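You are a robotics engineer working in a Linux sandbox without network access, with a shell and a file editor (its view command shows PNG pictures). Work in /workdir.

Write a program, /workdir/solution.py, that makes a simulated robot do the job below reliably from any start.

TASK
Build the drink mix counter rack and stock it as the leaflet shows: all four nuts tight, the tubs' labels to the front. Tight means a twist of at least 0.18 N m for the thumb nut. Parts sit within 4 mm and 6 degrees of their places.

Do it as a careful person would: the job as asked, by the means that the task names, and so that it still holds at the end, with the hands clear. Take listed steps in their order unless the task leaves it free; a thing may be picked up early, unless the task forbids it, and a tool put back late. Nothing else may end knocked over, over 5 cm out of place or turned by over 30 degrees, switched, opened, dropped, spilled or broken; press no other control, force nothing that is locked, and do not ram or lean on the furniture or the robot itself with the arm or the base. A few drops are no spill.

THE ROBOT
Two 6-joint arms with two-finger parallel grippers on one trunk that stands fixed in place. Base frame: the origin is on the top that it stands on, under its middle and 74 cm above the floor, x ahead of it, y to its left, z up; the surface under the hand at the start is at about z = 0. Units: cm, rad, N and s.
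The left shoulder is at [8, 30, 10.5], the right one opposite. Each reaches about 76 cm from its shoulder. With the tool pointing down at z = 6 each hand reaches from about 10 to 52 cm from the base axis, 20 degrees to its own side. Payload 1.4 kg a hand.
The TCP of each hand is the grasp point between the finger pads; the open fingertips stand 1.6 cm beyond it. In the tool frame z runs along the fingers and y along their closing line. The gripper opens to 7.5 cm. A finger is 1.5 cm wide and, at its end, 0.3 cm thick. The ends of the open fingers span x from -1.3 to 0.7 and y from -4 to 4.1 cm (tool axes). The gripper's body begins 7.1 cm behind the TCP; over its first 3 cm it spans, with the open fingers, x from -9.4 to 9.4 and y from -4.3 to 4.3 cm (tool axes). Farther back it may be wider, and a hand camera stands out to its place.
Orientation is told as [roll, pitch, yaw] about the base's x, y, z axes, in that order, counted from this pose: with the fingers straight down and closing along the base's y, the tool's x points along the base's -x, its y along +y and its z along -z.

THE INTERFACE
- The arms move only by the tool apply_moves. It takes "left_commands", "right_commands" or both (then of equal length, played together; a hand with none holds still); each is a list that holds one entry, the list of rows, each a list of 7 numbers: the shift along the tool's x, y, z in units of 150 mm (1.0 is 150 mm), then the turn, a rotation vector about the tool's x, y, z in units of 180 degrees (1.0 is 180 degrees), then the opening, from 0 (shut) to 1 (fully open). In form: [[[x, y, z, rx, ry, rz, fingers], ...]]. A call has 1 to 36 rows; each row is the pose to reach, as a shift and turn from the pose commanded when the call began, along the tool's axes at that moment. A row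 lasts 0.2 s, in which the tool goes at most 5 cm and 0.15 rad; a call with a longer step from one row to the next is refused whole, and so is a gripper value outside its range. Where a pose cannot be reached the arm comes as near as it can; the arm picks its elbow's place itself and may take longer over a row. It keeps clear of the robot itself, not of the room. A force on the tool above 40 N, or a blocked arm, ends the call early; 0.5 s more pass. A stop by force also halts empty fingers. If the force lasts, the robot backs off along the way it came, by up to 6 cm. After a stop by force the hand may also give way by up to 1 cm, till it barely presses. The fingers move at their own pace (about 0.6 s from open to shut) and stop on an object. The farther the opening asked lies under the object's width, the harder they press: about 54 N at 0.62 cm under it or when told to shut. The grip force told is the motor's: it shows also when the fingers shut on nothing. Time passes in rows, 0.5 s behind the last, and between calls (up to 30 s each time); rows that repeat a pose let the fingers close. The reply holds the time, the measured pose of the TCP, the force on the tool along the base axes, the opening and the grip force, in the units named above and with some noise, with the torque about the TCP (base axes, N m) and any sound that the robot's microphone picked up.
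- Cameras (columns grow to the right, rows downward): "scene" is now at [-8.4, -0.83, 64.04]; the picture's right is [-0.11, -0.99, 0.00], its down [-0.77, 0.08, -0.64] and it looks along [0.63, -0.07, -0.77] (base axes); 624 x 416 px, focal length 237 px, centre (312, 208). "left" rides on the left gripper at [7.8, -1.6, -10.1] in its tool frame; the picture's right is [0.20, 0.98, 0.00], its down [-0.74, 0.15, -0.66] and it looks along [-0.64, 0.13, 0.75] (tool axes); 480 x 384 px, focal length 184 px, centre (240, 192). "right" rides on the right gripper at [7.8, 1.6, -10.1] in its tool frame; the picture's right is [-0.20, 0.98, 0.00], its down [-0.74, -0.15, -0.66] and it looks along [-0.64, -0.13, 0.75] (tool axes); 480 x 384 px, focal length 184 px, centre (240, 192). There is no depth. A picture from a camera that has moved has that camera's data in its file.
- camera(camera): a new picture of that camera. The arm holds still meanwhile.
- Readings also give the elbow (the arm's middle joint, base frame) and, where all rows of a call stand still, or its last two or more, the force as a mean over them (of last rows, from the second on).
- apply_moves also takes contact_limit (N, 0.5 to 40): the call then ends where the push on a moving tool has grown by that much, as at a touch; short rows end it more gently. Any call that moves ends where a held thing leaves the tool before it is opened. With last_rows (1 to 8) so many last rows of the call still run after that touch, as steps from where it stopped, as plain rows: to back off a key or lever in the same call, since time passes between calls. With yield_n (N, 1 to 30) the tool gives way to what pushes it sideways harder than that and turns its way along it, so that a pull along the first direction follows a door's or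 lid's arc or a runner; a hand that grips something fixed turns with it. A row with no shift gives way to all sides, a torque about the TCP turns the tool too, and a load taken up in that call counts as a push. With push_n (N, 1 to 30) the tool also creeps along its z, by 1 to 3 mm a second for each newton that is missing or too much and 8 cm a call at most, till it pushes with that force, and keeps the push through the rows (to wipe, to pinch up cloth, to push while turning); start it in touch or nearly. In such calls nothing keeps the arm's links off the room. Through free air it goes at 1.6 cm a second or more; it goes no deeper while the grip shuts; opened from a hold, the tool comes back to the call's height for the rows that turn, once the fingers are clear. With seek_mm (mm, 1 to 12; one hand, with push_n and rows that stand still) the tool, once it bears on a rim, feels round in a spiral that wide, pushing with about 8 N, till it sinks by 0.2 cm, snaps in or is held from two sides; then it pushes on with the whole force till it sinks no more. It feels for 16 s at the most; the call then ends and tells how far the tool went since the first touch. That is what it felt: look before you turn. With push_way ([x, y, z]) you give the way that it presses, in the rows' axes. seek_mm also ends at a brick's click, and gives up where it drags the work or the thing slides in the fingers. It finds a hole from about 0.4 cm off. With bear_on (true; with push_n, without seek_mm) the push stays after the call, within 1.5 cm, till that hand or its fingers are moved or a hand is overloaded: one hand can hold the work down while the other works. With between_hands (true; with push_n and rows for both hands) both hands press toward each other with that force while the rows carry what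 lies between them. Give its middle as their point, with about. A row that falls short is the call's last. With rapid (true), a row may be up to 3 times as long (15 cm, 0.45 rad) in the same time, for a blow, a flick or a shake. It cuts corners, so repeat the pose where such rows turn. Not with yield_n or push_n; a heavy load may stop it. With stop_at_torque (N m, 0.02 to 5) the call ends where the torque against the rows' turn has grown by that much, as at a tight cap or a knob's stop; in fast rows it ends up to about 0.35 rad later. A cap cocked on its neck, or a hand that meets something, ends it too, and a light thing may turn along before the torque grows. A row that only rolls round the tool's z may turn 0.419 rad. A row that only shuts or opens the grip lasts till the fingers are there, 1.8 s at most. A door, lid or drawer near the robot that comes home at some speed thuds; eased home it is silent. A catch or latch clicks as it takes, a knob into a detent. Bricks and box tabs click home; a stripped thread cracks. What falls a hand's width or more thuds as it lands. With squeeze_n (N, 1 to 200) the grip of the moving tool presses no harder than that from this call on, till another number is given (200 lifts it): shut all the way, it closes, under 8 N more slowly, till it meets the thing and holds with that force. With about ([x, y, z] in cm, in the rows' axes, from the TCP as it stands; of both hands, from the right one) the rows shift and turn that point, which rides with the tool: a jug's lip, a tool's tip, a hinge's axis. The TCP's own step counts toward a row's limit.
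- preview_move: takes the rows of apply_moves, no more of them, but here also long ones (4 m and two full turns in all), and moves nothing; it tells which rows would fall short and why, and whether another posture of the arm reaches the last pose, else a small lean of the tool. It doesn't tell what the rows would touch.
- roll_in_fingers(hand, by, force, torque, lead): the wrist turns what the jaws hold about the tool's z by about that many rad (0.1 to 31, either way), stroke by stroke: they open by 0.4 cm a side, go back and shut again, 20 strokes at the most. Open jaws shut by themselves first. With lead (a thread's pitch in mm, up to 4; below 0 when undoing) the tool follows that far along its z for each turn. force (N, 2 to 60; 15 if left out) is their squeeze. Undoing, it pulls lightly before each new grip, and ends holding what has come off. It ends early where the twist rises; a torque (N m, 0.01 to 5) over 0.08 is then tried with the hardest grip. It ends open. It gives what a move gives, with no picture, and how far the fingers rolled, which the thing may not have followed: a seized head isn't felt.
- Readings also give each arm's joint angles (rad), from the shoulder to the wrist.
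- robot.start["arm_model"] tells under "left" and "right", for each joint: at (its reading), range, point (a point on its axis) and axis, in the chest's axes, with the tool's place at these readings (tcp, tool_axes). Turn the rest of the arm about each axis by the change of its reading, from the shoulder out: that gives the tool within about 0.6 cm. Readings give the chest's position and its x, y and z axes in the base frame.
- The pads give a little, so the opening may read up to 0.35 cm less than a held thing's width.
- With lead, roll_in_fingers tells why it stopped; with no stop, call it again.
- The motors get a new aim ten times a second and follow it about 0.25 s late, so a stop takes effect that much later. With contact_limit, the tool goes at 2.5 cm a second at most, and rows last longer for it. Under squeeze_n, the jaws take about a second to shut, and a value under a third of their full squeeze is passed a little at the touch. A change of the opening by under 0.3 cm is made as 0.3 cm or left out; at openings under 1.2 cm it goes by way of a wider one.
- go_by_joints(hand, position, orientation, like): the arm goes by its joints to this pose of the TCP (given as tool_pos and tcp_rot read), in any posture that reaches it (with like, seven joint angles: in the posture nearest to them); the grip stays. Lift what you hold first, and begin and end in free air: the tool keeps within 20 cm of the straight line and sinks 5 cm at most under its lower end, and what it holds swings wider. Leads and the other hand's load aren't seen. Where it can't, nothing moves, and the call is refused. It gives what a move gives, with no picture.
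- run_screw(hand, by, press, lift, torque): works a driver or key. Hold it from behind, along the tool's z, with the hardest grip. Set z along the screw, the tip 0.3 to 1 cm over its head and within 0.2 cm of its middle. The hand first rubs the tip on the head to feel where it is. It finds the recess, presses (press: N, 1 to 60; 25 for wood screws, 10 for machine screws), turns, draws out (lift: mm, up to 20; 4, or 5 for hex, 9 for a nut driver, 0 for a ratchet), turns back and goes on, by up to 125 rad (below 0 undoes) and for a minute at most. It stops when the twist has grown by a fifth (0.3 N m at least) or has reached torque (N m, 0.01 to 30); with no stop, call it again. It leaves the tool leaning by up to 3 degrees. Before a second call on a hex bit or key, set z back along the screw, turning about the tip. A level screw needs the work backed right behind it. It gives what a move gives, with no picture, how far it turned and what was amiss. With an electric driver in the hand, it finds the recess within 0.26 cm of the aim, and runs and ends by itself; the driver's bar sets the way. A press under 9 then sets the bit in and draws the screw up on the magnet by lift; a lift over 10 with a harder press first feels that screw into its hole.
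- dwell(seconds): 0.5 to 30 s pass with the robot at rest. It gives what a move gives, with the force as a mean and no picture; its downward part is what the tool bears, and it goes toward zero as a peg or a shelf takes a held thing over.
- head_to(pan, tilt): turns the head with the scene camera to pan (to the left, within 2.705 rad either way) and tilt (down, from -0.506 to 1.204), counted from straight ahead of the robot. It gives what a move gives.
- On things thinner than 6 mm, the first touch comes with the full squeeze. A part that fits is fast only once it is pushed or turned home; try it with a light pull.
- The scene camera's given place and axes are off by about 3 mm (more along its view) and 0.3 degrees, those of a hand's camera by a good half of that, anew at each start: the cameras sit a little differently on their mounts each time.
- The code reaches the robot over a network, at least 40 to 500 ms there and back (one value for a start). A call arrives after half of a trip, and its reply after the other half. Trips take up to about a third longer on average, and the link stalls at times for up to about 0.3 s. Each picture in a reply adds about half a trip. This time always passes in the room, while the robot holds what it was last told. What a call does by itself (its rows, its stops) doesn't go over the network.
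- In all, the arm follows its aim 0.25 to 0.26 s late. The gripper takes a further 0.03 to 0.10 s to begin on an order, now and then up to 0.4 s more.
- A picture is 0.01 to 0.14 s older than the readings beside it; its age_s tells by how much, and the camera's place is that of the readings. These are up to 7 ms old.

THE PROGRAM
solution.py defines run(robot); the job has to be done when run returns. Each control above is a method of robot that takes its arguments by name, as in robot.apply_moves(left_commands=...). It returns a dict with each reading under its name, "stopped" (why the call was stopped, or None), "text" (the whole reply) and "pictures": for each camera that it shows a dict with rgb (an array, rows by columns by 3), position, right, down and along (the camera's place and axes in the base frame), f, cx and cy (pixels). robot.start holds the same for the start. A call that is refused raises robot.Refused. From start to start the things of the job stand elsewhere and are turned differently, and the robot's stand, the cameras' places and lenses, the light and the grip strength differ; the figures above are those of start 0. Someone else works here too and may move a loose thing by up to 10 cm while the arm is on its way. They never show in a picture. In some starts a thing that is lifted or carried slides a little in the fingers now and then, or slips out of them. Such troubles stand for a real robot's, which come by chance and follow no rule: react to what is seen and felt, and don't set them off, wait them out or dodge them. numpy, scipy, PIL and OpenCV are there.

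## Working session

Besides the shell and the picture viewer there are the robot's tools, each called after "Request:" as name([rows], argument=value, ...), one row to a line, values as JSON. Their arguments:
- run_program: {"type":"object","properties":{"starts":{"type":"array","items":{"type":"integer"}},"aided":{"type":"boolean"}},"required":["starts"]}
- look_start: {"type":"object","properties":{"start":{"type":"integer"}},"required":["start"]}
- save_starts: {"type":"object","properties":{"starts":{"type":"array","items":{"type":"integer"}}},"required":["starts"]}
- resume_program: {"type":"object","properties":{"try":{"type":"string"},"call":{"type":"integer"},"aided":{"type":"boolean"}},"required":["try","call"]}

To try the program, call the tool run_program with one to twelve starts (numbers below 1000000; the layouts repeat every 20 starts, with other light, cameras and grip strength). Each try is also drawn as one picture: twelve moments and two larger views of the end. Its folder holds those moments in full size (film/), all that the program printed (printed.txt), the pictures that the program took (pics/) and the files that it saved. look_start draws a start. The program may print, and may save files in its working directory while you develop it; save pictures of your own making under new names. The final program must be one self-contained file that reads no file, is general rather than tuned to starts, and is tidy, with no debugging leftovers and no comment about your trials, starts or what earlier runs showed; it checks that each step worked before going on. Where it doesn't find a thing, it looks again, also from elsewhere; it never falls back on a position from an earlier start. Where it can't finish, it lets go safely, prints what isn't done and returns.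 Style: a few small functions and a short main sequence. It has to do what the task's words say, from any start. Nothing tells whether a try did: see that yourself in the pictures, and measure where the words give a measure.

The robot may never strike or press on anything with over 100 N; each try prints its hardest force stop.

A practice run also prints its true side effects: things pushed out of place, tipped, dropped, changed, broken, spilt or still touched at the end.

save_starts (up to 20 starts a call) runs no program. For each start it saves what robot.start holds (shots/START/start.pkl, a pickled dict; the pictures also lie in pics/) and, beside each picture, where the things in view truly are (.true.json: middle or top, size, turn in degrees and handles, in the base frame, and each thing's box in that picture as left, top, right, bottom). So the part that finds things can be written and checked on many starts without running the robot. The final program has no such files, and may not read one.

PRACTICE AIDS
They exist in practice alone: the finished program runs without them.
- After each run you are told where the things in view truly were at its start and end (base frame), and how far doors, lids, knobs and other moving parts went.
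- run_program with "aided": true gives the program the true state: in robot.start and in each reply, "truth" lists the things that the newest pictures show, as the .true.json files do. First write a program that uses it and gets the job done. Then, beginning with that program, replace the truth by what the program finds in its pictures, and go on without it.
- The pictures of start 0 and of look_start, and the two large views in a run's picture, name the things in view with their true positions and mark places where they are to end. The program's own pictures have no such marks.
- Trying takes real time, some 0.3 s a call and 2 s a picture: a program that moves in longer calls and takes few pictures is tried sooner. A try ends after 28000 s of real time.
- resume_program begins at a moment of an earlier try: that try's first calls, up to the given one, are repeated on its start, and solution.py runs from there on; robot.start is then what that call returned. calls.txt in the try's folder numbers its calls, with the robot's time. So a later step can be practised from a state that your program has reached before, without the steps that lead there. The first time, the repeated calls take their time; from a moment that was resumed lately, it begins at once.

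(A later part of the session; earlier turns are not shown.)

View /tmp/m3.png

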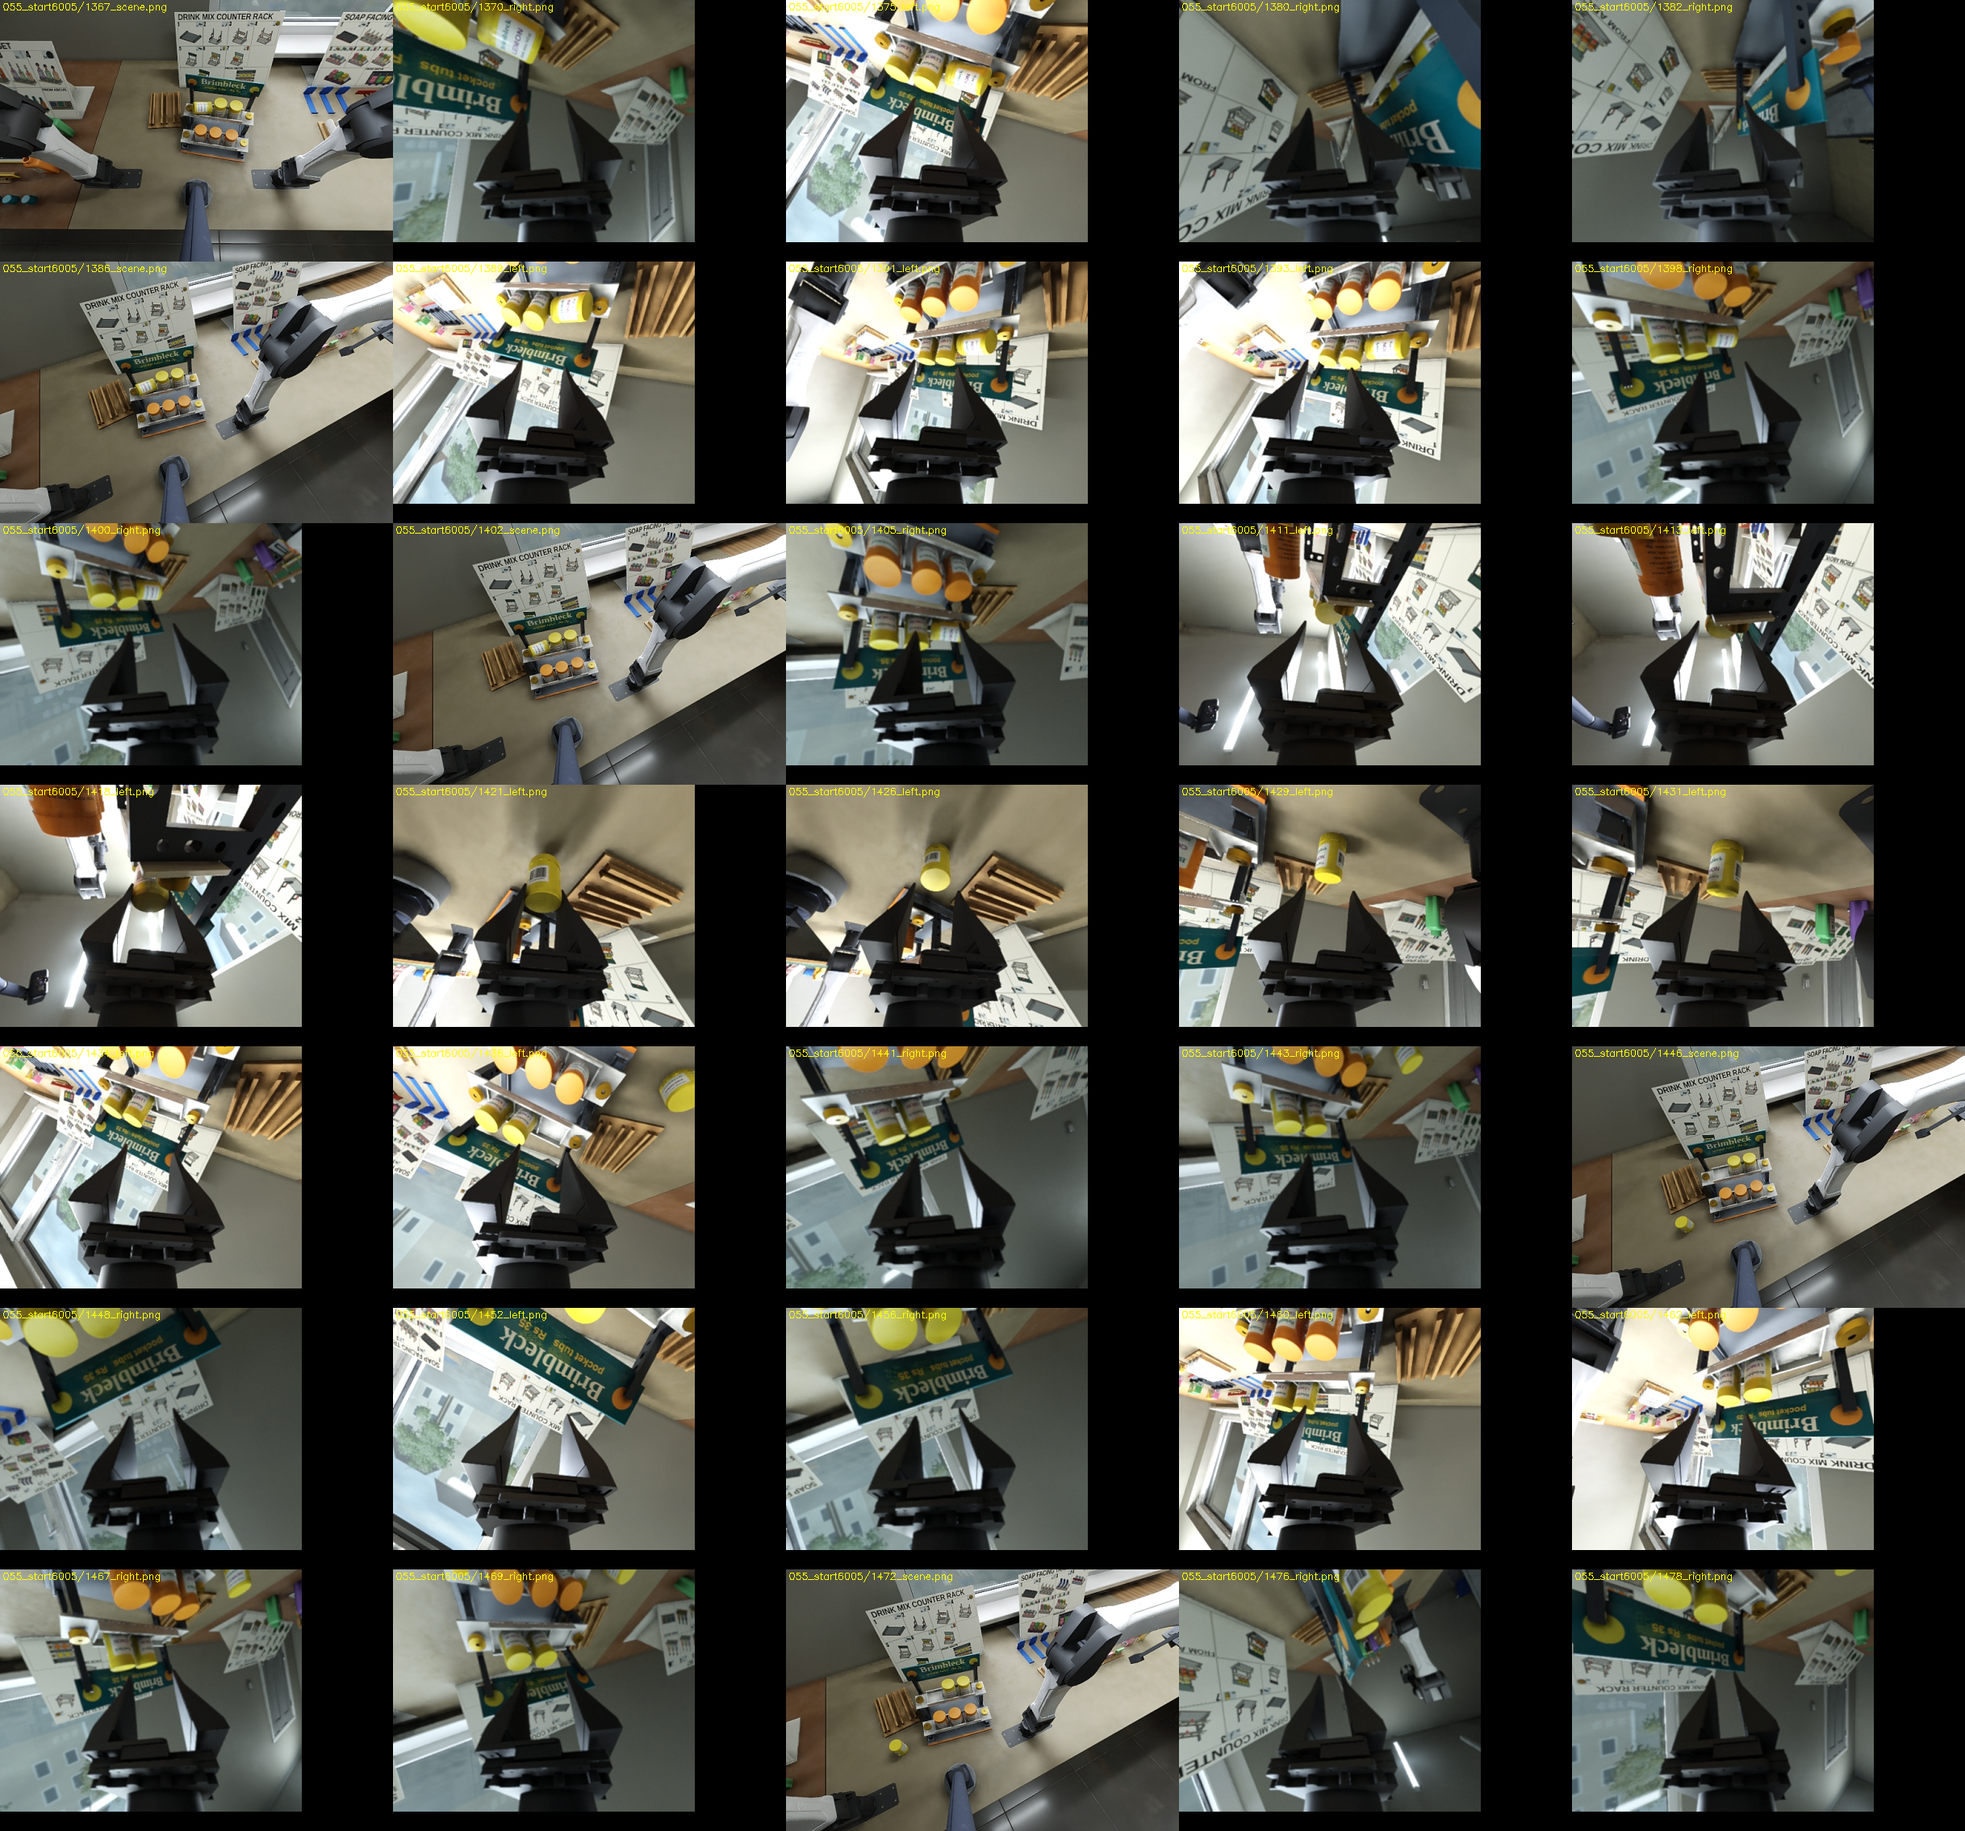

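```bash
cd /workdir && sed -n '1,151p;213,276p' src/d_world.py
```

```text
# ---------------------------------------------------------------- the scene

ON_TABLE = spread((0.5, 0.5, 0.03), (0.1, 0.1, 2))
TUMBLED = spread(0.6, 9)
SLIDING = spread((0.2, 0.05, 1.0), (1.2, 7, 1.2))
ASKEW = {"frame": spread((0.3, 1.2, 0.5), (5, 4, 1.5)), "sign": spread((1.5, 0.3, 0.6), (6, 4, 1.5)),
         "shelf": spread((0.3, 0.3, 0.6), (4, 3, 1.5)), "tub": TUMBLED}
JOINT_LEVERS = np.array([35, 35, 25, 18, 18, 8])
POLE = Shape(rounds=[(0.5, 0, 4.8, 0, 2.5), (0, 0, 2.5, 0, 65)])
ARM_PLATE = Shape([[(-3.7, 3.7), (-10.2, 10.2), (0, 0.6)]], rounds=[(0, 0, 5.5, 0, 9)])
LEAFLET = Shape([[(0, 15), (-24, 26), (0, 35)]], spacing=20)
RIGHT_OF_US = Shape([[(12, 70), (-40, 0), (0, 7)], [(52, 70), (-40, 0), (0, 32)]], spacing=20)
LEFT_OF_US = Shape([[(-5, 60), (3, 40), (0, 13)], [(30, 60), (5, 40), (0, 32)]], spacing=20)


class World:
    """The robot, the parts that have been found, and what else stands in the way."""

    def __init__(self, robot):
        self.robot, self.belief = robot, Belief()
        self.head = Head(self.belief)
        self.arms = self.left, self.right = [Arm(robot, self.belief, side) for side in ("left", "right")]
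        self.things, self.right_end, self.left_end, self.surveyed, self.troubles = [], -60, 58, False, 0
        self.fixtures = {arm.side: (ARM_PLATE, shift(*arm.pivots[0, :2])) for arm in self.arms}
        self.fixtures["pole"] = POLE, np.eye(4)

    def add(self, kind, local, sigma=ON_TABLE, parent=None):
        self.things.append(Thing(self.belief, kind, local, sigma, parent))
        return self.things[-1]

    def all(self, kind):
        return [t for t in self.things if t.kind == kind]

    def the(self, kind):
        return self.all(kind)[0]

    def at(self, kind, T):
        """The part of this kind that is at about that pose's place, if any."""
        return next((t for t in self.all(kind) if not t.lost and norm(t.place() - T[:3, 3]) < 2), None)

    def loose(self, kind):
        return [t for t in self.all(kind) if not t.placed]

    def other(self, arm):
        return self.left if arm is self.right else self.right

    def solids(self, without=()):
        return [(t.shape, t.pose()) for t in self.things if t not in without and not t.lost]

    def view(self, owner):
        return owner.view(self.robot.camera(camera=owner.side)["pictures"][owner.side])

    def balls_in(self, view):
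        return np.concatenate([arm.balls(arm.q, arm.gap)[0, :LIMBS - 4 if arm is view.owner else None]
                               for arm in self.arms])

    def sight(self, view):
        """A function that makes a thing's Sighting in this view."""
        balls = self.balls_in(view)
        return lambda thing: Sighting(view, thing, self.solids(), balls)

    def study(self, view, wanted=()):
        """Fits first the things that are well known, then each of the others, and those that have shifted."""
        sight, things = self.sight(view), [t for t in self.things if not t.lost]
        sure = [t for t in things if t not in wanted and t.doubt() < 0.45] or things
        seen = fit(self.belief, sight, sure)
        for thing in [*wanted, *[t for t in things if t not in wanted]]:
            if thing not in sure:
                seen |= fit(self.belief, sight, [thing])
            if thing in seen and isinstance(thing.parent, Arm):
                seen |= self.second_guess(sight, seen[thing], SLIDING, 0.08)
            elif thing in seen and thing in wanted and thing.kind in ASKEW and thing.parent:
                seen |= (self.second_guess(sight, seen[thing], 2 * thing.play, 0.1)
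                         or self.second_guess(sight, seen[thing], ASKEW[thing.kind], 0.15, 6 * thing.shape.round))
            elif thing in seen and not seen[thing].fits and (thing in wanted or seen[thing].plain()):
                seen |= self.second_guess(sight, seen[thing], thing.play, 0.2)
        for thing, sighting in seen.items():
            thing.confirmed |= sighting.quality > 0.7 and sighting.plain()
            if thing.kind == "tub" and sighting.fits:
                read_label(self, view, thing)
                read_hue(self, view, thing)
        return seen

    def second_guess(self, sight, sighting, sigma, better, lean=0):
        """Takes it that the part has shifted by about sigma, if it then fits the picture that much better and
        leans by at least so many degrees."""
        thing, means, cov = sighting.thing, self.belief.means(), self.belief.cov.copy()
        needed = max(0.65, sighting.quality + max(better, 7 / sighting.count))
        if needed < 0.97:
            thing.loosen(sigma)
            again = fit(self.belief, sight, [thing], needed).get(thing)
            if (again and again.fits and again.quality * again.count > sighting.quality * sighting.count + 4
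                    and lean_of(thing.pose()) >= lean * DEG):
                return {thing: again}
        self.belief.set_means(means)
        self.belief.cov = cov
        return {}

    def load(self, arm):
        return [t for t in self.things if t.rides_on(arm) and not t.lost]

    def gaps(self, balls, without=(), cap=8.0):
        """For each row of balls, its least distance from the parts and fixtures, up to the cap."""
        solids, flat = [*self.solids(without), *self.fixtures.values()], balls.reshape(-1, 4)
        least = np.full(len(flat), cap)
        apart = cdist([carry(T, shape.centre) for shape, T in solids], flat[:, :3]) - flat[:, 3]
        for (shape, T), distances in zip(solids, apart):
            near = np.flatnonzero(distances < cap + shape.radius)
            if len(near):
                least[near] = np.minimum(least[near], shape.distance(carry(inv(T), flat[near, :3])) - flat[near, 3])
        return least.reshape(balls.shape[:2]).min(1)

    def clearance(self, arm, Q, gap=None, without=(), bare=False, cap=8.0):
        """For each row of angles, how near the arm comes to anything; if bare, without its load and the other arm."""
        load, other = self.load(arm), self.other(arm)
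        whole = arm.balls(Q, arm.gap if gap is None else gap)
        balls, T, least = whole[:, 3:], arm.poses(Q), arm.own_gaps(Q, whole)
        if not bare:
            others = other.outlines(other.q, other.balls(other.q, other.gap))
            least = np.minimum(least, arm_gaps(arm.outlines(Q, whole), others))
        if load and not bare:
            points = np.concatenate([carry(t.mean, t.shape.points) for t in load])
            points = np.pad(points @ T[:, :3, :3].transpose(0, 2, 1) + T[:, None, :3, 3], ((0, 0), (0, 0), (0, 1)))
            least = np.min([least, ball_gaps(points, whole[:, :7]), ball_gaps(points[:, ::3], others[0]) - 1.5], axis=0)
            balls = np.concatenate([balls, points], 1)
        least = np.minimum(least, (balls[..., 2] - balls[..., 3]).min(1) + 0.1)
        return np.minimum(least, self.gaps(balls, [*without, *load], cap))

    def route(self, arm, goal, margin):
        """The corners of a free way to these motor angles, or None. A load goes low and level."""
        def clearance(Q):
            return np.minimum(self.clearance(arm, Q, cap=margin), 60 * arm.room(Q) + margin)

        def clearance_in_lane(Q):
            return np.minimum(clearance(Q), lane.room(Q) + margin)

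        def samples():
            scatter = RANDOM.normal((0, -0.1, 0, -0.05, 0, 0), (0.35, 0.35, 0.35, 0.4, 0.3, 0.6), (3000, 6))
            nodes = between_rows(arm.q, goal, RANDOM.random(3000)) + scatter * RANDOM.uniform(0.3, 1.5, (3000, 1))
            nodes = np.concatenate([arm.raised(arm.q), arm.raised(goal), nodes])
            T = arm.nominal(nodes)
            return nodes[(arm.room(nodes) > 0.02) & (T[:, 2, 3] < 48) & (T[:, 2, 2] < 0)]

        for lane in [Lane(arm, goal, leeway) for leeway in (4, 7, 10, 15) if self.load(arm)]:
            finder = WayFinder(arm.q, goal, JOINT_LEVERS, clearance_in_lane, margin)
            if (way := finder.find(lambda: lane.draw_in(samples()), 8)) is not None:
                return way
        return WayFinder(arm.q, goal, JOINT_LEVERS, clearance, margin).find(samples)

class WayFinder:
    """Grows a tree of straight ways from either end till the two meet, asking for less room the longer it takes."""
    STEP, BATCH = 1.5, 30

    def __init__(self, start, goal, weights, clearance, margin):
        self.ends, self.weights, self.clearance, self.margin = np.array([start, goal]), weights, clearance, margin
        self.at_ends = np.minimum(clearance(self.ends), margin) - 0.1

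    def lengths(self, some, others):
        return cdist(some * self.weights, others * self.weights) + 1e-6

    def safety(self, points):
        """1 where the margin is kept, or as much of it as a near end allows; less where it is not."""
        gaps = self.clearance(points)
        gained = (gaps[:, None] - self.at_ends) / (0.12 * self.lengths(points, self.ends))
        return np.minimum(1, np.maximum(gaps / self.margin, gained.max(1)))

    def safety_along(self, a, b):
        return self.safety(np.linspace(a, b, int(norm((b - a) * self.weights) / self.STEP) + 3)[1:])

    def grow(self, tree, targets, least, steps):
        """Lengthens the ways of the tree that end nearest to the targets, toward them. Returns the new ways."""
        stems = [tree[k] for k in self.lengths(targets, np.array([way[-1] for way in tree])).argmin(1)]
        points, going = np.array([way[-1] for way in stems]), np.arange(len(targets))
        for _ in range(steps):
            rest = targets[going] - points[going]
            length = norm(rest * self.weights, axis=1) + 1e-9
            ahead = points[going] + rest * np.minimum(1, self.STEP / length)[:, None]
            safe = self.safety(ahead) >= least
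            points[going[safe]] = ahead[safe]
            going = going[safe & (length > self.STEP)]
            if not len(going):
                break
        ways = [[*stem, point] if (point != stem[-1]).any() else stem for stem, point in zip(stems, points)]
        tree += ways
        return ways

    def shorten(self, way, least):
        """Leaves out corners where that makes the way shorter and no less safe."""
        way = np.array(way)
        costs = self.lengths(way, way) + 6
        for a, b in itertools.combinations(range(len(way)), 2):
            safety = self.safety_along(way[a], way[b])
            costs[a, b] = costs[b, a] = costs[a, b] + 15 * (1 - safety).sum() + 500 * (safety.min() < 0.9 * least)
        previous, kept = dijkstra(costs, indices=len(way) - 1, return_predecessors=True)[1], [0]
        while kept[-1] != len(way) - 1:
            kept.append(previous[kept[-1]])
        return way[kept]

    def find(self, samples, rounds=36):
        """The corners of a way, or None. samples() gives the points that the trees grow toward."""
        if self.safety_along(*self.ends).min() == 1:
            return self.ends
        trees, samples = [[[end]] for end in self.ends], samples()
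        for k, side in itertools.product(range(rounds), (0, 1)):
            least = max(0.3, 1 - k / 24)
            targets = samples.take(range(k * self.BATCH, (k + 1) * self.BATCH), 0, mode="wrap")
            grown = self.grow(trees[side], targets, least, 14)
            met = self.grow(trees[1 - side], np.array([way[-1] for way in grown]), least, 200)
            ways = [a + b[-2::-1] for a, b in zip(grown, met) if np.allclose(a[-1], b[-1])]
            if ways:
                way = min(ways, key=lambda way: norm(np.diff(way, axis=0) * self.weights, axis=1).sum())
                return self.shorten(way[::1 - 2 * side], least)
        return None
```

```bash
cd /workdir && sed -n '150,371p' src/c_arm.py; grep -n "RESTS\b\|LEANING\|\"tub\"" src/a_shapes.py src/b_belief.py
```

```text
            moves = self.links(Q)
            T, (points, axes) = moves[:, 5] @ self.tool, self.joint_lines(moves)
            miss = np.c_[targets[:, :3, 3] - T[:, :3, 3],
                         15 * Rotation.from_matrix(targets[:, :3, :3] @ T[:, :3, :3].transpose(0, 2, 1)).as_rotvec()]
            if abs(miss).max() < 1e-4:
                break
            J = np.concatenate([np.cross(axes, T[:, None, :3, 3] - points), 15 * axes], 2)
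            step = np.linalg.solve(J @ J.transpose(0, 2, 1) + 0.05 * np.eye(6), J @ miss[..., None])[..., 0]
            Q = Q + step / np.maximum(1, abs(step).max(1, keepdims=True) / 0.5)
        return wrap(Q), abs(miss).max(1) < 0.02

    def solve(self, targets, seed=None):
        """Motor angles for true tool poses, and each one's room to the joints' ends (below 0: out of reach)."""
        Q, reached = self.solve_nominal(inv(self.foot()) @ np.reshape(targets, (-1, 4, 4)), seed)
        Q = Q - self.joint_errors(Q - self.joint_errors(Q))
        return Q, np.where(reached, self.room(Q), -1)

    def room(self, Q):
        """How far the joints are from their ends, and from postures that are stretched or lean back too far."""
        Q = np.atleast_2d(Q)
        low, high = self.limits.T + [[0, 0, 0.5, 0, 0.42, 0], [0, 0, 0, 0, -0.42, 0]]
        wrist = self.joint_lines(self.links(Q * [0, 1, 1, 1, 1, 1]))[0][:, 3, 0] - self.pivots[0, 0]
        return np.minimum(np.minimum(Q - low, high - Q).min(1), wrist / 20)

    def bearing(self, place):
        return np.arctan2(place[1] - self.pivots[0, 1], place[0] - self.pivots[0, 0])

    def lifted(self, T, up, tip):
        """The tool pose raised by `up` and tipped away from the shoulder, which gives the wrist more room."""
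        bearing = turn(z=self.bearing(T[:3, 3]))
        return shift(*T[:3, 3] + [0, 0, up]) @ bearing @ turn(y=-tip) @ inv(bearing) @ pose(T[:3, :3])

    def raised(self, q):
        """Some motor angles that lift the hand from these."""
        T = self.poses(q)[0]
        Q, room = self.solve([self.lifted(T, up, tip * up) for up in (3, 6, 10, 15) for tip in (0, 0.02, 0.045)], q)
        return Q[room > 0]

    def parked(self):
        return self.ahead(self.sign * 97 * DEG, 42, 29, 55 * DEG)

    def is_parked(self):
        return self.miss(self.parked()) < 8

    def ahead(self, bearing, reach, height, pitch):
        """A pose in the arm's own plane."""
        place = self.pivots[0, :2] + reach * np.array([np.cos(bearing), np.sin(bearing)])
        return pointing((*place, height), bearing, pitch)

    def balls(self, Q, gap):
        """Balls (x, y, z, radius) that stand for the arm, for each row of angles. The fingers' come last."""
        moves = self.true_links(np.atleast_2d(Q))
        points, axes = self.joint_lines(moves)
        shoulder, elbow, wrist, motor = points[:, 1], points[:, 2], points[:, 3], points[:, 4]
        forearm = elbow + moves[:, 2, :3, :3] @ self.forearm_offset()
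        limbs = [(shoulder + t * (elbow - shoulder), 4.2) for t in (0, 0.25, 0.5, 0.75)] + [(elbow, 5.5)]
        limbs += [(forearm + t * (wrist - forearm), 4.0) for t in (0, 0.2, 0.4, 0.6, 0.8, 1)]
        out = axes[:, 4] * self.sign
        limbs += [(motor + 0.5 * out, 3.3), (motor + 2.8 * out, 3.8), ((motor + wrist) / 2 + 1.7 * out, 2.7)]
        fingers = FINGER_BALLS + [0, gap / 2, 0, 0]
        hand = np.r_[BODY_BALLS, [(*carry(self.mount, (0, 0, -1.2)), 1.9)], fingers, fingers * [1, -1, 1, 1]]
        T = moves[:, 5] @ self.tool
        centres = np.concatenate([np.stack([p for p, _ in limbs], 1),
                                  hand[:, :3] @ T[:, :3, :3].transpose(0, 2, 1) + T[:, None, :3, 3]], 1)
        radii = np.r_[[r for _, r in limbs], hand[:, 3]]
        return np.concatenate([centres, np.broadcast_to(radii[:, None], (len(T), len(radii), 1))], 2)

    def as_read(self, Q, balls):
        """Where the robot, going by its readings, takes these balls to be."""
        return balls + (self.nominal(Q) - self.poses(Q))[:, None, :, 3]

    def own_gaps(self, Q, balls):
        """For each row, about how far the balls are from where the robot refuses to go."""
        as_read = self.as_read(Q, balls[:, 5:])
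        gaps = TRUNK.distance(as_read[..., :3].reshape(-1, 3)).reshape(len(balls), -1) - as_read[..., 3]
        return np.minimum(gaps.min(1) - 1.6, ball_gaps(balls[:, LIMBS:], balls[:, :5]) - 0.8)

    def outlines(self, Q, balls):
        """What the other arm has to keep clear of: some of the balls, and the same as the robot has them."""
        as_read = self.as_read(Q, balls)
        as_read[..., 3] += np.where(np.isin(np.arange(balls.shape[1]), ELBOW), 1.4, -0.4)
        return balls[:, OUTLINE], as_read[:, OUTLINE]

    def is_let(self, T, gap):
        """Whether the robot lets the tool come to this pose, and a little farther. Near its body, it is asked."""
        Q = self.solve([T @ shift(z=-8), T @ shift(z=0.6)])[0]
        if self.own_gaps(Q, self.balls(Q, gap))[1] > 1.5:
            return True
        rows = [[*row[:6], gap / FULL_GAP] for row in self.rows([*np.linspace(self.q, Q[0], 10), Q[1]])]
        text = self.robot.preview_move(**{self.side + "_commands": [rows]})["text"]
        return not ("robot's body" in text and "no clear posture" in text)

    def forearm_offset(self):
        """The forearm begins 6 cm beside the elbow's axis."""
        along = self.pivots[3] - self.pivots[2]
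        return carry(turn(*self.axes[2] * -76 * DEG), 6 * along / norm(along))

    def hulls(self, gap):
        """The gripper as its own camera sees it."""
        finger = FINGER_HULL + [0, gap / 2, 0]
        return [carry(inv(self.true_mount()), hull) for hull in (finger, finger * [1, -1, 1], BODY_HULL)]

    def view(self, picture):
        self.note_pose(given_pose(picture) @ inv(self.mount), self.q)
        return View(picture, self, self.hulls(self.gap))

    # readings

    def read_pose(self, reply):
        axes = Rotation.from_euler("xyz", reply[self.side + "_tcp_rot"]).as_matrix()
        return pose(axes, reply[self.side + "_tool_pos"]) @ DOWN

    def read(self, reply):
        self.reply, self.gap = reply, reply[self.side + "_finger_gap"]
        self.note_pose(self.read_pose(reply), np.array(reply[self.side + "_joint angles"])[JOINTS])

    def note_pose(self, T, seed):
        q = self.solve_nominal(T[None], seed)[0][0]
        went, self.q = q - self.q, q
        self.lead = self.lead - went
        self.drift = np.clip(self.drift + went / (0.1 * DEG), -1, 1)
        keep = np.exp(-0.02 - abs(went).max() / 0.1)
        self.mean = np.r_[self.mean[:36], self.mean[self.PASSING] * keep]
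        self.belief.loosen(self.slots[self.PASSING], self.REMAINDER * np.sqrt(1 - keep ** 2), keep)

    # moves

    def rows(self, aims):
        origin = inv(self.nominal(self.q + self.lead)[0])
        return [[*map(float, to_twist(origin @ T) / ([15] * 3 + [np.pi] * 3)), self.opening / FULL_GAP]
                for T in self.nominal(aims)]

    def send(self, aims, **options):
        return move({self: aims}, **options)

    def follow(self, path, free=True, **options):
        """Goes through the motor angles of the path, a row each, leading each joint by its friction."""
        aims, start, last, lead = [], self.q, self.q, self.lead
        for q in path:
            going = abs(q - last) > 0.025 * DEG
            lead = np.where(going, np.sign(q - last) * self.friction, lead)
            last = np.where(going, q, last)
            aims.append(last + lead)
        for rows in np.array_split(np.array(aims), (len(aims) + 29) // 30):
            stopped = self.send(rows, **options)
            if stopped:
                return stopped
        if free and not self.is_held_up():
            behind = np.clip(np.sign(lead) * (last - self.q), -0.5 * DEG, 0.5 * DEG) * (abs(last - start) > DEG)
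            self.lead, self.friction = lead, np.clip(self.friction + 0.08 * behind, 0.1 * DEG, 1.0 * DEG)
        return None

    def is_held_up(self):
        return abs(self.lead).max() > 2 * DEG and norm(self.reply[self.side + "_ft_force"]) > 14

    def travel(self, corners, speed):
        """Goes along straight lines in joint space at `speed` cm a row, gently stopping at each corner."""
        path = []
        for start, end in zip([self.q, *corners], corners):
            T = self.nominal(np.linspace(start, end, 30))
            turns = (Rotation.from_matrix(T[:-1, :3, :3]).inv() * Rotation.from_matrix(T[1:, :3, :3])).magnitude()
            effort = np.r_[0, np.cumsum(np.maximum(norm(np.diff(T[:, :3, 3], axis=0), axis=1) / speed, turns / 0.115))]
            count = int(effort[-1]) + 3
            pace = np.minimum(1, np.minimum(np.arange(1, count + 1), np.arange(count, 0, -1)) / 2.5)
            parts = np.interp(np.cumsum(pace) / pace.sum() * effort[-1], effort, np.linspace(0, 1, 30))
            path += [*(start + np.outer(parts, end - start)), end]
        return self.follow(path)

    def along(self, poses):
        """Motor angles for a chain of true poses that begins near the present one."""
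        Q, room = self.solve(np.r_[[self.pose()], poses], None if len(poses) > 12 else self.q)
        if room[-1] < -0.03:
            raise Trouble(f"the {self.side} hand cannot reach that far")
        return Q[1:] + (self.q - Q[0])

    def line(self, target, step=1.0, turn_step=0.1):
        """Motor angles along the straight way to a true pose."""
        here = self.pose()
        way = to_twist(inv(here) @ target)
        count = int(max(norm(way[:3]) / step, norm(way[3:]) / turn_step)) + 1
        return self.along([between(here, target, k / count) for k in range(1, count + 1)])

    def slide(self, target, step=1.0, **options):
        stopped = self.follow(self.line(target, step), **options)
        if stopped:
            raise Trouble(f"the {self.side} hand was stopped: {stopped}")

    def advance(self, target):
        """Goes slowly toward a pose that may be blocked. The soft joints keep the push gentle."""
        self.slide(target, 0.4, free=False)

    def miss(self, target, lever=8.0):
        way = to_twist(inv(self.pose()) @ target)
        return np.hypot(norm(way[:3]), lever * norm(way[3:]))

    def settle(self, target, within=0.06, lever=8.0):
        """Corrects the pose till it is that near to the target, or three times."""
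        for _ in range(3):
            if self.miss(target, lever) > within:
                self.slide(target)
                if self.is_held_up():
                    return

    def grip(self, gap, force=200):
        self.opening = min(gap, FULL_GAP)
        self.send([self.q + self.lead], squeeze_n=force)


def move(aims, **options):
    """One call in which each arm gets a row for each of its sets of angles. Returns why it was stopped, or None."""
    jump = max(abs(rows[0] - arm.q - arm.lead).max() for arm, rows in aims.items())
    aims = {arm: np.r_[np.linspace(arm.q + arm.lead, rows[0], int(jump / 0.03) + 2)[1:-1][:36 - len(rows)], rows]
            if jump > 0.05 else np.array(rows) for arm, rows in aims.items()}
    robot, short = next(iter(aims)).robot, False
    reply = robot.apply_moves(**{arm.side + "_commands": [arm.rows(rows)] for arm, rows in aims.items()}, **options)
    for arm, rows in aims.items():
        arm.lead = rows[-1] - arm.q
        arm.read(reply)
        if reply["stopped"] or "push_n" in options or OUT_OF_REACH in reply["text"]:
            short |= abs(arm.lead).max() > 3 * DEG
            arm.lead = np.zeros(6)
    return reply["stopped"] or (OUT_OF_REACH if short and OUT_OF_REACH in reply["text"] else None)
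src/a_shapes.py:232:    "tub": Shape(rounds=[(0, 0, 2.04, 0, 4.9), (0, 0, 2.14, 4.9, TUB_HEIGHT)], seam=4.9),
src/a_shapes.py:245:RESTS = {"base": [turn()], "holder": [turn()], "shelf": [turn()], "sign": [],
src/a_shapes.py:247:         "nut": [turn(x=-tilt * DEG) for tilt in (0, 41.5, 90, 104, 180)], "tub": [turn(), turn(x=-88.6 * DEG)]}
src/a_shapes.py:249:LEANING = {"tub": [turn(x=-tilt * DEG) for tilt in (18, 40, 65)],
```

```bash
cd /workdir && ls tools && cat tools/dryall.sh tools/build.sh tools/final.sh && sed -n '1,200p' tools/dry.py
```

```text
b1.py
b2.py
b3.py
b4.py
b5.py
b6.py
b7.py
bench.sh
build.sh
dry.py
dryall.sh
drybase.py
e1.py
e2.py
e3.py
e4.py
ed.py
explib.py
final.sh
kin.py
layouts.py
ld.py
lg.sh
models0.py
mont.py
ortho.py
refit.py
showlog.py
sol.py
t1.py
t10.py
t11.py
t12.py
t13.py
t14.py
t15.py
t16.py
t17.py
t18.py
t19.py
t2.py
t20.py
t21.py
t22.py
t23.py
t24.py
t25.py
t26.py
t3.py
t30.py
t31.py
t32.py
t33.py
t34.py
t35.py
t36.py
t4.py
t40.py
t41.py
t5.py
t50.py
t51.py
t52.py
t53.py
t54.py
t55.py
t6.py
t60.py
t61.py
t62.py
t63.py
t64.py
t65.py
t66.py
t7.py
t70.py
t71.py
t72.py
t73.py
t74.py
t75.py
t76.py
t77.py
t78.py
t79.py
t8.py
t80.py
t81.py
t82.py
t83.py
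t84.py
t85.py
t86.py
t9.py
tr.sh
tuberr.py
tuberr2.py
tubrel.py
tubs.py
tubsurvey.py
vis0.py
vis1.py
zoom.py
#!/bin/bash
cd /workdir; export OMP_NUM_THREADS=1 OPENBLAS_NUM_THREADS=1
echo ${@:-$(seq 0 19)} | tr ' ' '\n' | xargs -P 2 -I{} sh -c 'timeout 280 python3 tools/dry.py {} 2>&1 | grep -v ^checkpoint | tail -n 8 | grep -v "^missing" | cut -c1-220'
#!/bin/bash
# build.sh [dev files...] -> solution.py
cd /workdir
cat src/[a-z]_*.py "$@" > solution.py
cp solution.py tools/sol.py
#!/bin/bash
cd /workdir
cat src/[a-z]_*.py | grep -v '^ *log(' > solution.py
python3 -c "compile(open('solution.py').read(),'s','exec')"; grep -n "log(\|traceback" solution.py | grep -v "np.log\|of log"; awk 'length>120' solution.py; wc -l solution.py
"""Dry run: perfect perception and execution, to test planning on a saved start."""
import sys,pickle,time,glob,json,os
exec(open('/workdir/tools/sol.py').read())
N=int(sys.argv[1]); VERB=len(sys.argv)>2
start=pickle.load(open(f'/workdir/shots/{N}/start.pkl','rb'))
truth=json.load(open(glob.glob(f'/workdir/shots/{N}/pics/*scene*.true.json')[0]))
truth=truth if isinstance(truth,list) else truth.get('things',truth)
class Refused(Exception): pass
class R: pass
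R.start=start; R.Refused=Refused
T0=time.time(); ROWS=[0]; EV=[]
def log(*a):
    s=' '.join(map(str,a))
    if VERB: print(f'{time.time()-T0:.0f}',s)
    if s.startswith(('TROUBLE','drag','move_on_table')) or 'plan' in s: EV.append(s)
World.__init__=_World_init; w=World(R); w.view=lambda a:None; w.study=lambda *a:{}
SEED=int(os.environ.get('SEED',0)); rng=np.random.default_rng(N+100+1000*SEED); RANDOM=np.random.default_rng(SEED)
for a in w.arms:
    a.mean[:3]=np.array([1.4,.35*a.sign,-.3])+rng.normal(size=3)*.3; a.mean[3:6]=rng.normal(size=3)*.5*DEG
    a.mean[12:18]=np.array([0,0,0,2,0,0])*DEG+rng.normal(size=6)*np.array([.6,.6,.6,1.5,1.5,4])*DEG
expect_parts(w); parts=[t for t in w.things if t.missing]; w.surveyed=True
for k,fl,T,e in truth_list(truth):
    t=next((t for t in parts if t.kind==k and t.missing),None)
    if t and fl: t.hues=[0.1 if fl=='lemon' else 0.45]
    if t: t.mean=planar(*T[:2,3],yaw_of(T)); t.missing=False; t.confirmed=True
h=w.all('holder')[0]
sg=[T for k,fl,T,e in truth_list(truth) if k=='sign'][0]
fr=min([T for k,fl,T,e in truth_list(truth) if k=='frame'],key=lambda T:norm(T[:3,3]-sg[:3,3]))
h.mean=planar(*fr[:2,3],yaw_of(fr)); h.missing=False
if carry(inv(h.mean),sg[:3,3])[0]>0: print('holder flipped?')
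if any(t.missing for t in parts): print('missing',[str(t) for t in parts if t.missing])
for t in parts:
    if t.missing: t.missing=False; t.mean=planar(22+rng.random()*8,30+rng.random()*6,0)
find_bounds(w,Colours(w,w.head.view(start['pictures']['scene'])))
def move(aims,**o):
    for a,rows in aims.items(): a.q=np.array(rows[-1])-0; a.lead=np.zeros(6); ROWS[0]+=len(rows)+3
def follow(self,path,free=True,**o):
    self.q=np.array(path[-1]); ROWS[0]+=len(path)+3
Arm.follow=follow
def is_let(self,T,gap):
    Q=self.solve([T@shift(z=.6)])[0]; g=self.own_gaps(Q,self.balls(Q,gap))[0]
    if g<1.5: log('   asked',round(g,2))
    return g>0.5
Arm.is_let=is_let
def grip(self,gap,force=200):
    self.opening=min(gap,FULL_GAP); self.gap=self.opening; ROWS[0]+=5
    if gap==0:
        t=min(w.things,key=lambda t:t.shape.distance(carry(inv(t.pose()),[self.pose()[:3,3]+self.pose()[:3,2]]))[0]); self.gap=GRIPS[t.kind].least
Arm.grip=grip
holds_it=lambda a,t:True
search=lambda *a,**k:True
shows=lambda *a:True
label_doubt=lambda t:0
def search_near(w,place,things,*a):
    for t in things: t.missing=False
    return []
def drag(w,base,way):
    count,holds=plan_drag(w,base,way); log('drag',count,'of',len(way))
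    if count<min(3,len(way)): raise Trouble('the hands cannot slide the base on')
    w.park(w.right)
    for arm,g in zip(w.arms,holds): close_in(w,arm,base,g)
    base.put(None,way[count-1]@planar(*rng.normal(size=3)*[.3,.3,.02]),ON_TABLE)
    for arm,g in zip(w.arms,holds):
        arm.q=arm.solve(base.pose()@g)[0][0]; arm.grip(2.84)
    for arm in w.arms: back_off(w,arm)
def fit_nut(w,side,level):
    nut=w.at('nut',stud(w,side,level)) or set_nut(w,side,level)
    foot=stud(w,side,level)[:3,3]
    arm,pitch,low,high=plan_strokes(w,nut,foot)
    w.work_with(arm).grip(LOOSE_GAP); reach(w,arm,*[nut_tool(foot,pitch,high,t) for t in (3,2.3)])
    arm.advance(nut_tool(foot,pitch,high)); nut.mean=nut.mean@shift(z=-.55); back_off(w,arm)
for a in w.arms: a.q=a.solve(a.parked())[0][0]
out=[]
try:
    for step,*args in [(set_base,),(fit_frame,1),(fit_frame,-1),(fit_shelf,'lower'),(fit_shelf,'upper'),*[(fit_nut,s,l) for l in STEPS for s in (1,-1)],(fit_sign,),*[(stock,l,p) for l in STOCK for p in (0,1,-1)],(check_rack,),(withdraw,)]:
        EV.clear(); r=_attempt(w,step,*args)
        if r: raise Trouble(r)
        out.append(step.__name__.replace('fit_','')[:2]+''.join('D' if e.startswith('drag') else 'm' if e.startswith('move_on') else '!' if e.startswith('TROUBLE') else '' for e in EV)+''.join(':'+'/'.join(e.split()[-2:]) for e in EV if 'plan turn' in e))
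        out[-1]+=''.join(e[e.index(']')+1:] for e in EV if 'plan site' in e)
        for e in dict.fromkeys(EV):
            if e.startswith('TROUBLE'): print('  ',N,args,e)
    for arm in w.arms: w.park(arm)
except Trouble as e:
    for x in dict.fromkeys(EV):
        if x.startswith('TROUBLE'): print('  ',x)
    print('  FAIL',N,step.__name__,args,e); os.makedirs('/tmp/dry',exist_ok=True); os.chdir('/tmp/dry'); R.start=start; del w.view,w.study; checkpoint(w,f'dry{N}')
b=w.all('base')[0]
print(N,f'cpu {time.time()-T0:.0f} rows {ROWS[0]*.2:.0f}s',b.place()[:2].round(),round(yaw_of(b.pose())/DEG),' '.join(out))
```

```bash
cd /workdir && grep -n "class Thing" -A125 src/b_belief.py; sed -n '215,264p' src/a_shapes.py; grep -n "TUB_HEIGHT =\|TUB_HEIGHT,.*=" src/a_shapes.py; sed -n '1,50p' src/h_build.py
```

```text
43:class Thing:
44-    """A part, whose pose is kept in its parent's frame: the table's (None), a hand's or another part's."""
45-
46-    def __init__(self, belief, kind, local, play, parent=None):
47-        self.belief, self.kind, self.parent = belief, kind, parent
48-        self.shape, self.mean, self.play = SHAPES[kind], local, play
49-        self.slots = belief.join(self, play)
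50-        self.placed, self.missing, self.confirmed = False, True, False
51-        self.clues, self.hues, self.seat, self.ruled_out = 0.0, [], None, []
52-
53-    def __str__(self):
54-        return self.kind
55-
56-    @property
57-    def lost(self):
58-        return self.missing or isinstance(self.parent, Thing) and self.parent.lost
59-
60-    def nudge(self, change):
61-        if change.any():
62-            self.mean = self.mean @ from_twist(change)
63-
64-    def pose(self):
65-        return self.parent.pose() @ self.mean if self.parent else self.mean
66-
67-    def place(self):
68-        return self.pose()[:3, 3]
69-
70-    def jacobian(self):
71-        J = self.parent.jacobian() if self.parent else np.zeros((6, len(self.belief.cov)))
72-        J[:, self.slots] += adjoint(self.pose())
73-        return J
74-
75-    def relative_jacobian(self, other):
76-        """How this part's twist against another member, in its own axes, hangs on the filter's state."""
77-        return adjoint(inv(self.pose())) @ (self.jacobian() - (other.jacobian() if other else 0))
78-
79-    def doubt(self):
80-        """How unsure its place in its parent is, in cm."""
81-        variances = np.diag(self.belief.cov)[self.slots]
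82-        return np.sqrt(variances[:3].sum() + variances[3:].sum() * self.shape.radius ** 2 * (not self.shape.round))
83-
84-    def rides_on(self, other):
85-        return self is other or isinstance(self.parent, Thing) and self.parent.rides_on(other) or self.parent is other
86-
87-    def attach(self, parent):
88-        change = np.eye(len(self.belief.cov))
89-        change[self.slots] = self.relative_jacobian(parent)
90-        self.belief.cov = change @ self.belief.cov @ change.T
91-        self.mean = inv(parent.pose()) @ self.pose() if parent else self.pose()
92-        self.parent = parent
93-
94-    def clasp(self, arm, grasp, play):
95-        """The fingers have shut on it, which centres it between them and squares its flat faces."""
96-        self.attach(arm)
97-        self.play = play
98-        self.loosen(play)
99-        H = np.zeros((6, len(self.belief.cov)))
100-        H[:, self.slots] = adjoint(inv(grasp))
101-        rows = [1] if self.shape.round else [1, 3, 5]
102-        self.belief.measure(H[rows], -to_twist(self.mean @ grasp)[rows], spread(0.05, 0.5)[rows])
103-
104-    def loosen(self, sigma):
105-        """It may have moved: about its own origin, or if it is held, about the fingers' pads with z upright."""
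106-        root = np.diag(sigma)
107-        if isinstance(self.parent, Arm):
108-            up = self.parent.pose()[2]
109-            root = adjoint(inv(self.mean) @ turn(y=np.arctan2(up[0], up[2]))) @ root
110-        self.belief.cov[np.ix_(self.slots, self.slots)] += root @ root.T
111-
112-    def put(self, parent, local, sigma):
113-        """Forgets where it was."""
114-        self.parent, self.mean = parent, local
115-        self.belief.loosen(self.slots, sigma, keep=0.0)
116-
117-    def pin(self, local, sigma):
118-        """Tells the filter where it must lie; a sigma may be huge where nothing is known."""
119-        H = np.zeros((6, len(self.belief.cov)))
120-        H[:, self.slots] = np.eye(6)
121-        self.belief.measure(H, to_twist(inv(self.mean) @ local), sigma)
122-
123-    def rest_on(self, floor):
124-        """Tells the filter that its lowest edge lies on a floor of that height; a frame may lean on something."""
125-        points = carry(self.pose(), self.shape.middles)
126-        lowest = points[points[:, 2].argmin()]
127-        H = np.r_[0, 0, 1, lowest[1], -lowest[0], 0] @ self.jacobian()
128-        self.belief.measure(H[None], [floor - lowest[2]], [0.1 if self.shape.round else 1.0])
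129-
130-
131-class Head:
132-    """The scene camera, a little off its given pose."""
133-    side = "scene"
134-
135-    def __init__(self, belief):
136-        self.belief, self.mean, self.given = belief, np.zeros(6), np.eye(4)
137-        self.slots = belief.join(self, spread((0.3, 0.3, 0.5), 0.3))
138-
139-    def nudge(self, change):
140-        self.mean = self.mean + change
141-
142-    def view(self, picture):
143-        self.given = given_pose(picture)
144-        return View(picture, self)
145-
146-    def camera_pose(self):
147-        return self.given @ from_twist(self.mean)
148-
149-    def camera_jacobian(self):
150-        J = np.zeros((6, len(self.belief.cov)))
151-        J[:, self.slots] = adjoint(self.camera_pose())
152-        return J
153-
154-
155-# ---------------------------------------------------------------- pictures
156-
157-FITS = 0.55
158-
159-
160-def given_pose(picture):
161-    axes = Rotation.from_matrix(np.array([picture["right"], picture["down"], picture["along"]]).T)
162-    return pose(axes.as_matrix(), picture["position"])
163-
164-
165-class Lens:
166-    def __init__(self, picture):
167-        self.focal = picture["f"]
168-        self.centre = np.array([picture["cx"], picture["cy"]]) - 0.5
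    "base": Shape([[(-12.5, 12.5), (-9.25, 9.75), (0, PLATE)], [(-12.35, 12.35), (-9.75, -9.25), (0, PLATE)]]
                  + [[(x + side * 0.77, x + side * 1.05), (-8.7, 9.25), (0.5, CHANNEL_TOP)]
                     for x in (-SPAN, SPAN) for side in (-1, 1)]
                  + [[(x - 1.05, x + 1.05), ends, (0.5, CHANNEL_TOP)]
                     for x in (-SPAN, SPAN) for ends in ((-8.7, -8.4), (8.95, 9.25))]),
    "frame": Shape([[BAR, (-8.5, 8.5), (0, 1.8)], [BAR, (-8.5, 1.12), (0, STEPS["lower"][1])],
                    [BAR, (-0.68, 1.12), (0, STEPS["upper"][1])], [BAR, (-0.68, 8.5), (8.42, STEPS["upper"][1])],
                    [BAR, (6.74, 8.5), (0, SLOT_BOTTOM)], [BAR, (6.74, SLOT_Y - 0.24), (0, POST_TOP)],
                    [BAR, (SLOT_Y + 0.24, 8.5), (0, POST_TOP)]],
                   rounds=[(0, y, 0.27, z, z + STUD) for y, z in STEPS.values()]),
    "shelf": Shape([[(-12.5, 12.5), (-2.8, 2.8), (0, SHELF_FLOOR)]]
                   + [[(-8.46, 8.46), (side * 2.45, side * 2.8), (0, 1.79)] for side in (-1, 1)]
                   + [[(x - 0.14, x + 0.14), (-2.7, 2.7), (0, 1.2)] for x in (-7.95, -2.74, 2.74, 7.95)],
                   rims=[(x, 0, 0.36, SHELF_FLOOR) for x in (-SPAN, SPAN)]),
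    "sign": Shape([[(-12.5, 12.5), (-0.19, 0.19), (NOTCH, SIGN_HEIGHT)],
                   [(-9.92, 9.92), (-0.19, 0.19), (0, SIGN_HEIGHT)]]),
    "nut": Shape(rounds=[(0, 0, 1.27, 0.51, NUT_HEIGHT), (0, 0, 0.69, 0, 0.51)], rims=[(0, 0, 0.28, NUT_HEIGHT)]),
    "tub": Shape(rounds=[(0, 0, 2.04, 0, 4.9), (0, 0, 2.14, 4.9, TUB_HEIGHT)], seam=4.9),
    "holder": Shape([[(-7.05, 7.05), (-9.5, 9.5), (0, 0.9)]]
                    + [[(x + side * gap, x + side * (gap + 0.58)), (-8.35, 8.35), (0, 2.58)]
                       for x, gap in ((-5.22, 0.4), (0, 0.8), (5.22, 0.8)) for side in (-1, 1)]),
}


def channel(side):
    """A frame's pose in the base."""
    return shift(side * SPAN, CHANNEL_Y, PLATE)


# The turns in which a part can lie on the table, first the usual one. A nut that is left at 104 degrees tips on.
RESTS = {"base": [turn()], "holder": [turn()], "shelf": [turn()], "sign": [],
         "frame": [turn(y=side * np.pi / 2) for side in (1, -1)],
         "nut": [turn(x=-tilt * DEG) for tilt in (0, 41.5, 90, 104, 180)], "tub": [turn(), turn(x=-88.6 * DEG)]}
# And the turns in which it may lean on something after a fall.
LEANING = {"tub": [turn(x=-tilt * DEG) for tilt in (18, 40, 65)],
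           "shelf": [turn(*tilts * DEG) for tilts in np.array([(22, 0), (-22, 0), (0, 16), (0, -16)])],
           "frame": [turn(y=tilt * DEG) for tilt in (-68, -45, -22, 22, 45, 68)]}


def resting(shape, rest):
    return shift(z=-carry(rest, shape.middles)[:, 2].min()) @ rest


def upright(T):
    return lean_of(T) < 15 * DEG


def flat(T):
    """Upright, or upside down."""
    return upright(T) or upright(T @ turn(x=np.pi))
211:NUT_HEIGHT, TUB_HEIGHT = 1.5, 6.2


# ---------------------------------------------------------------- fitting the parts

def offset(thing, goal):
    """How the part lies against the goal, as a twist in the goal's axes."""
    return to_twist(inv(goal) @ thing.pose())


def about(point, motion):
    return shift(*point) @ motion @ shift(*-np.array(point))


def watch(world, arm, points, facing):
    """Brings the other hand's camera to where it sees these points of the work."""
    go_and_see(world, world.other(arm), points, 19, 3, facing)


def follow_load(world, arm, thing):
    """Makes sure that the held part shows, if need be to the other hand."""
    if not check_load(world, arm, thing):
        go_and_see(world, world.other(arm), top_of(thing), 20, 3)
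        if not check_load(world, arm, thing):
            raise Trouble(f"the {thing} does not show in the fingers")


def enter(world, arm, thing, way, corner, depth, enough=0.3):
    """Lowers the held part till that corner of it is deep enough in its fit; way(height) gives its pose with the
    corner that high above the rim. Where it lands on the rim, it is lifted and aimed anew, later a little aside."""
    def tool(height):
        return shift(*aside) @ way(height) @ inv(thing.mean)

    def miss():
        return carry(thing.pose(), corner) - carry(way(0), corner)

    for k in range(10):
        aside = carry(turn(z=2.4 * k), (0.16 * (k > 2), 0, 0))
        arm.slide(tool(0.6))
        follow_load(world, arm, thing)
        arm.settle(tool(0.35), 0.1)
        log("   hover", miss(), offset(thing, way(0)) / spread(1, 1))
        arm.advance(tool(-depth))
        follow_load(world, arm, thing)
        log("   down ", miss(), offset(thing, way(0)) / spread(1, 1))
        if miss()[2] < -enough:
            return
        arm.advance(way(0.5) @ inv(way(0)) @ arm.pose())
    raise Trouble(f"the {thing} does not go in")
```

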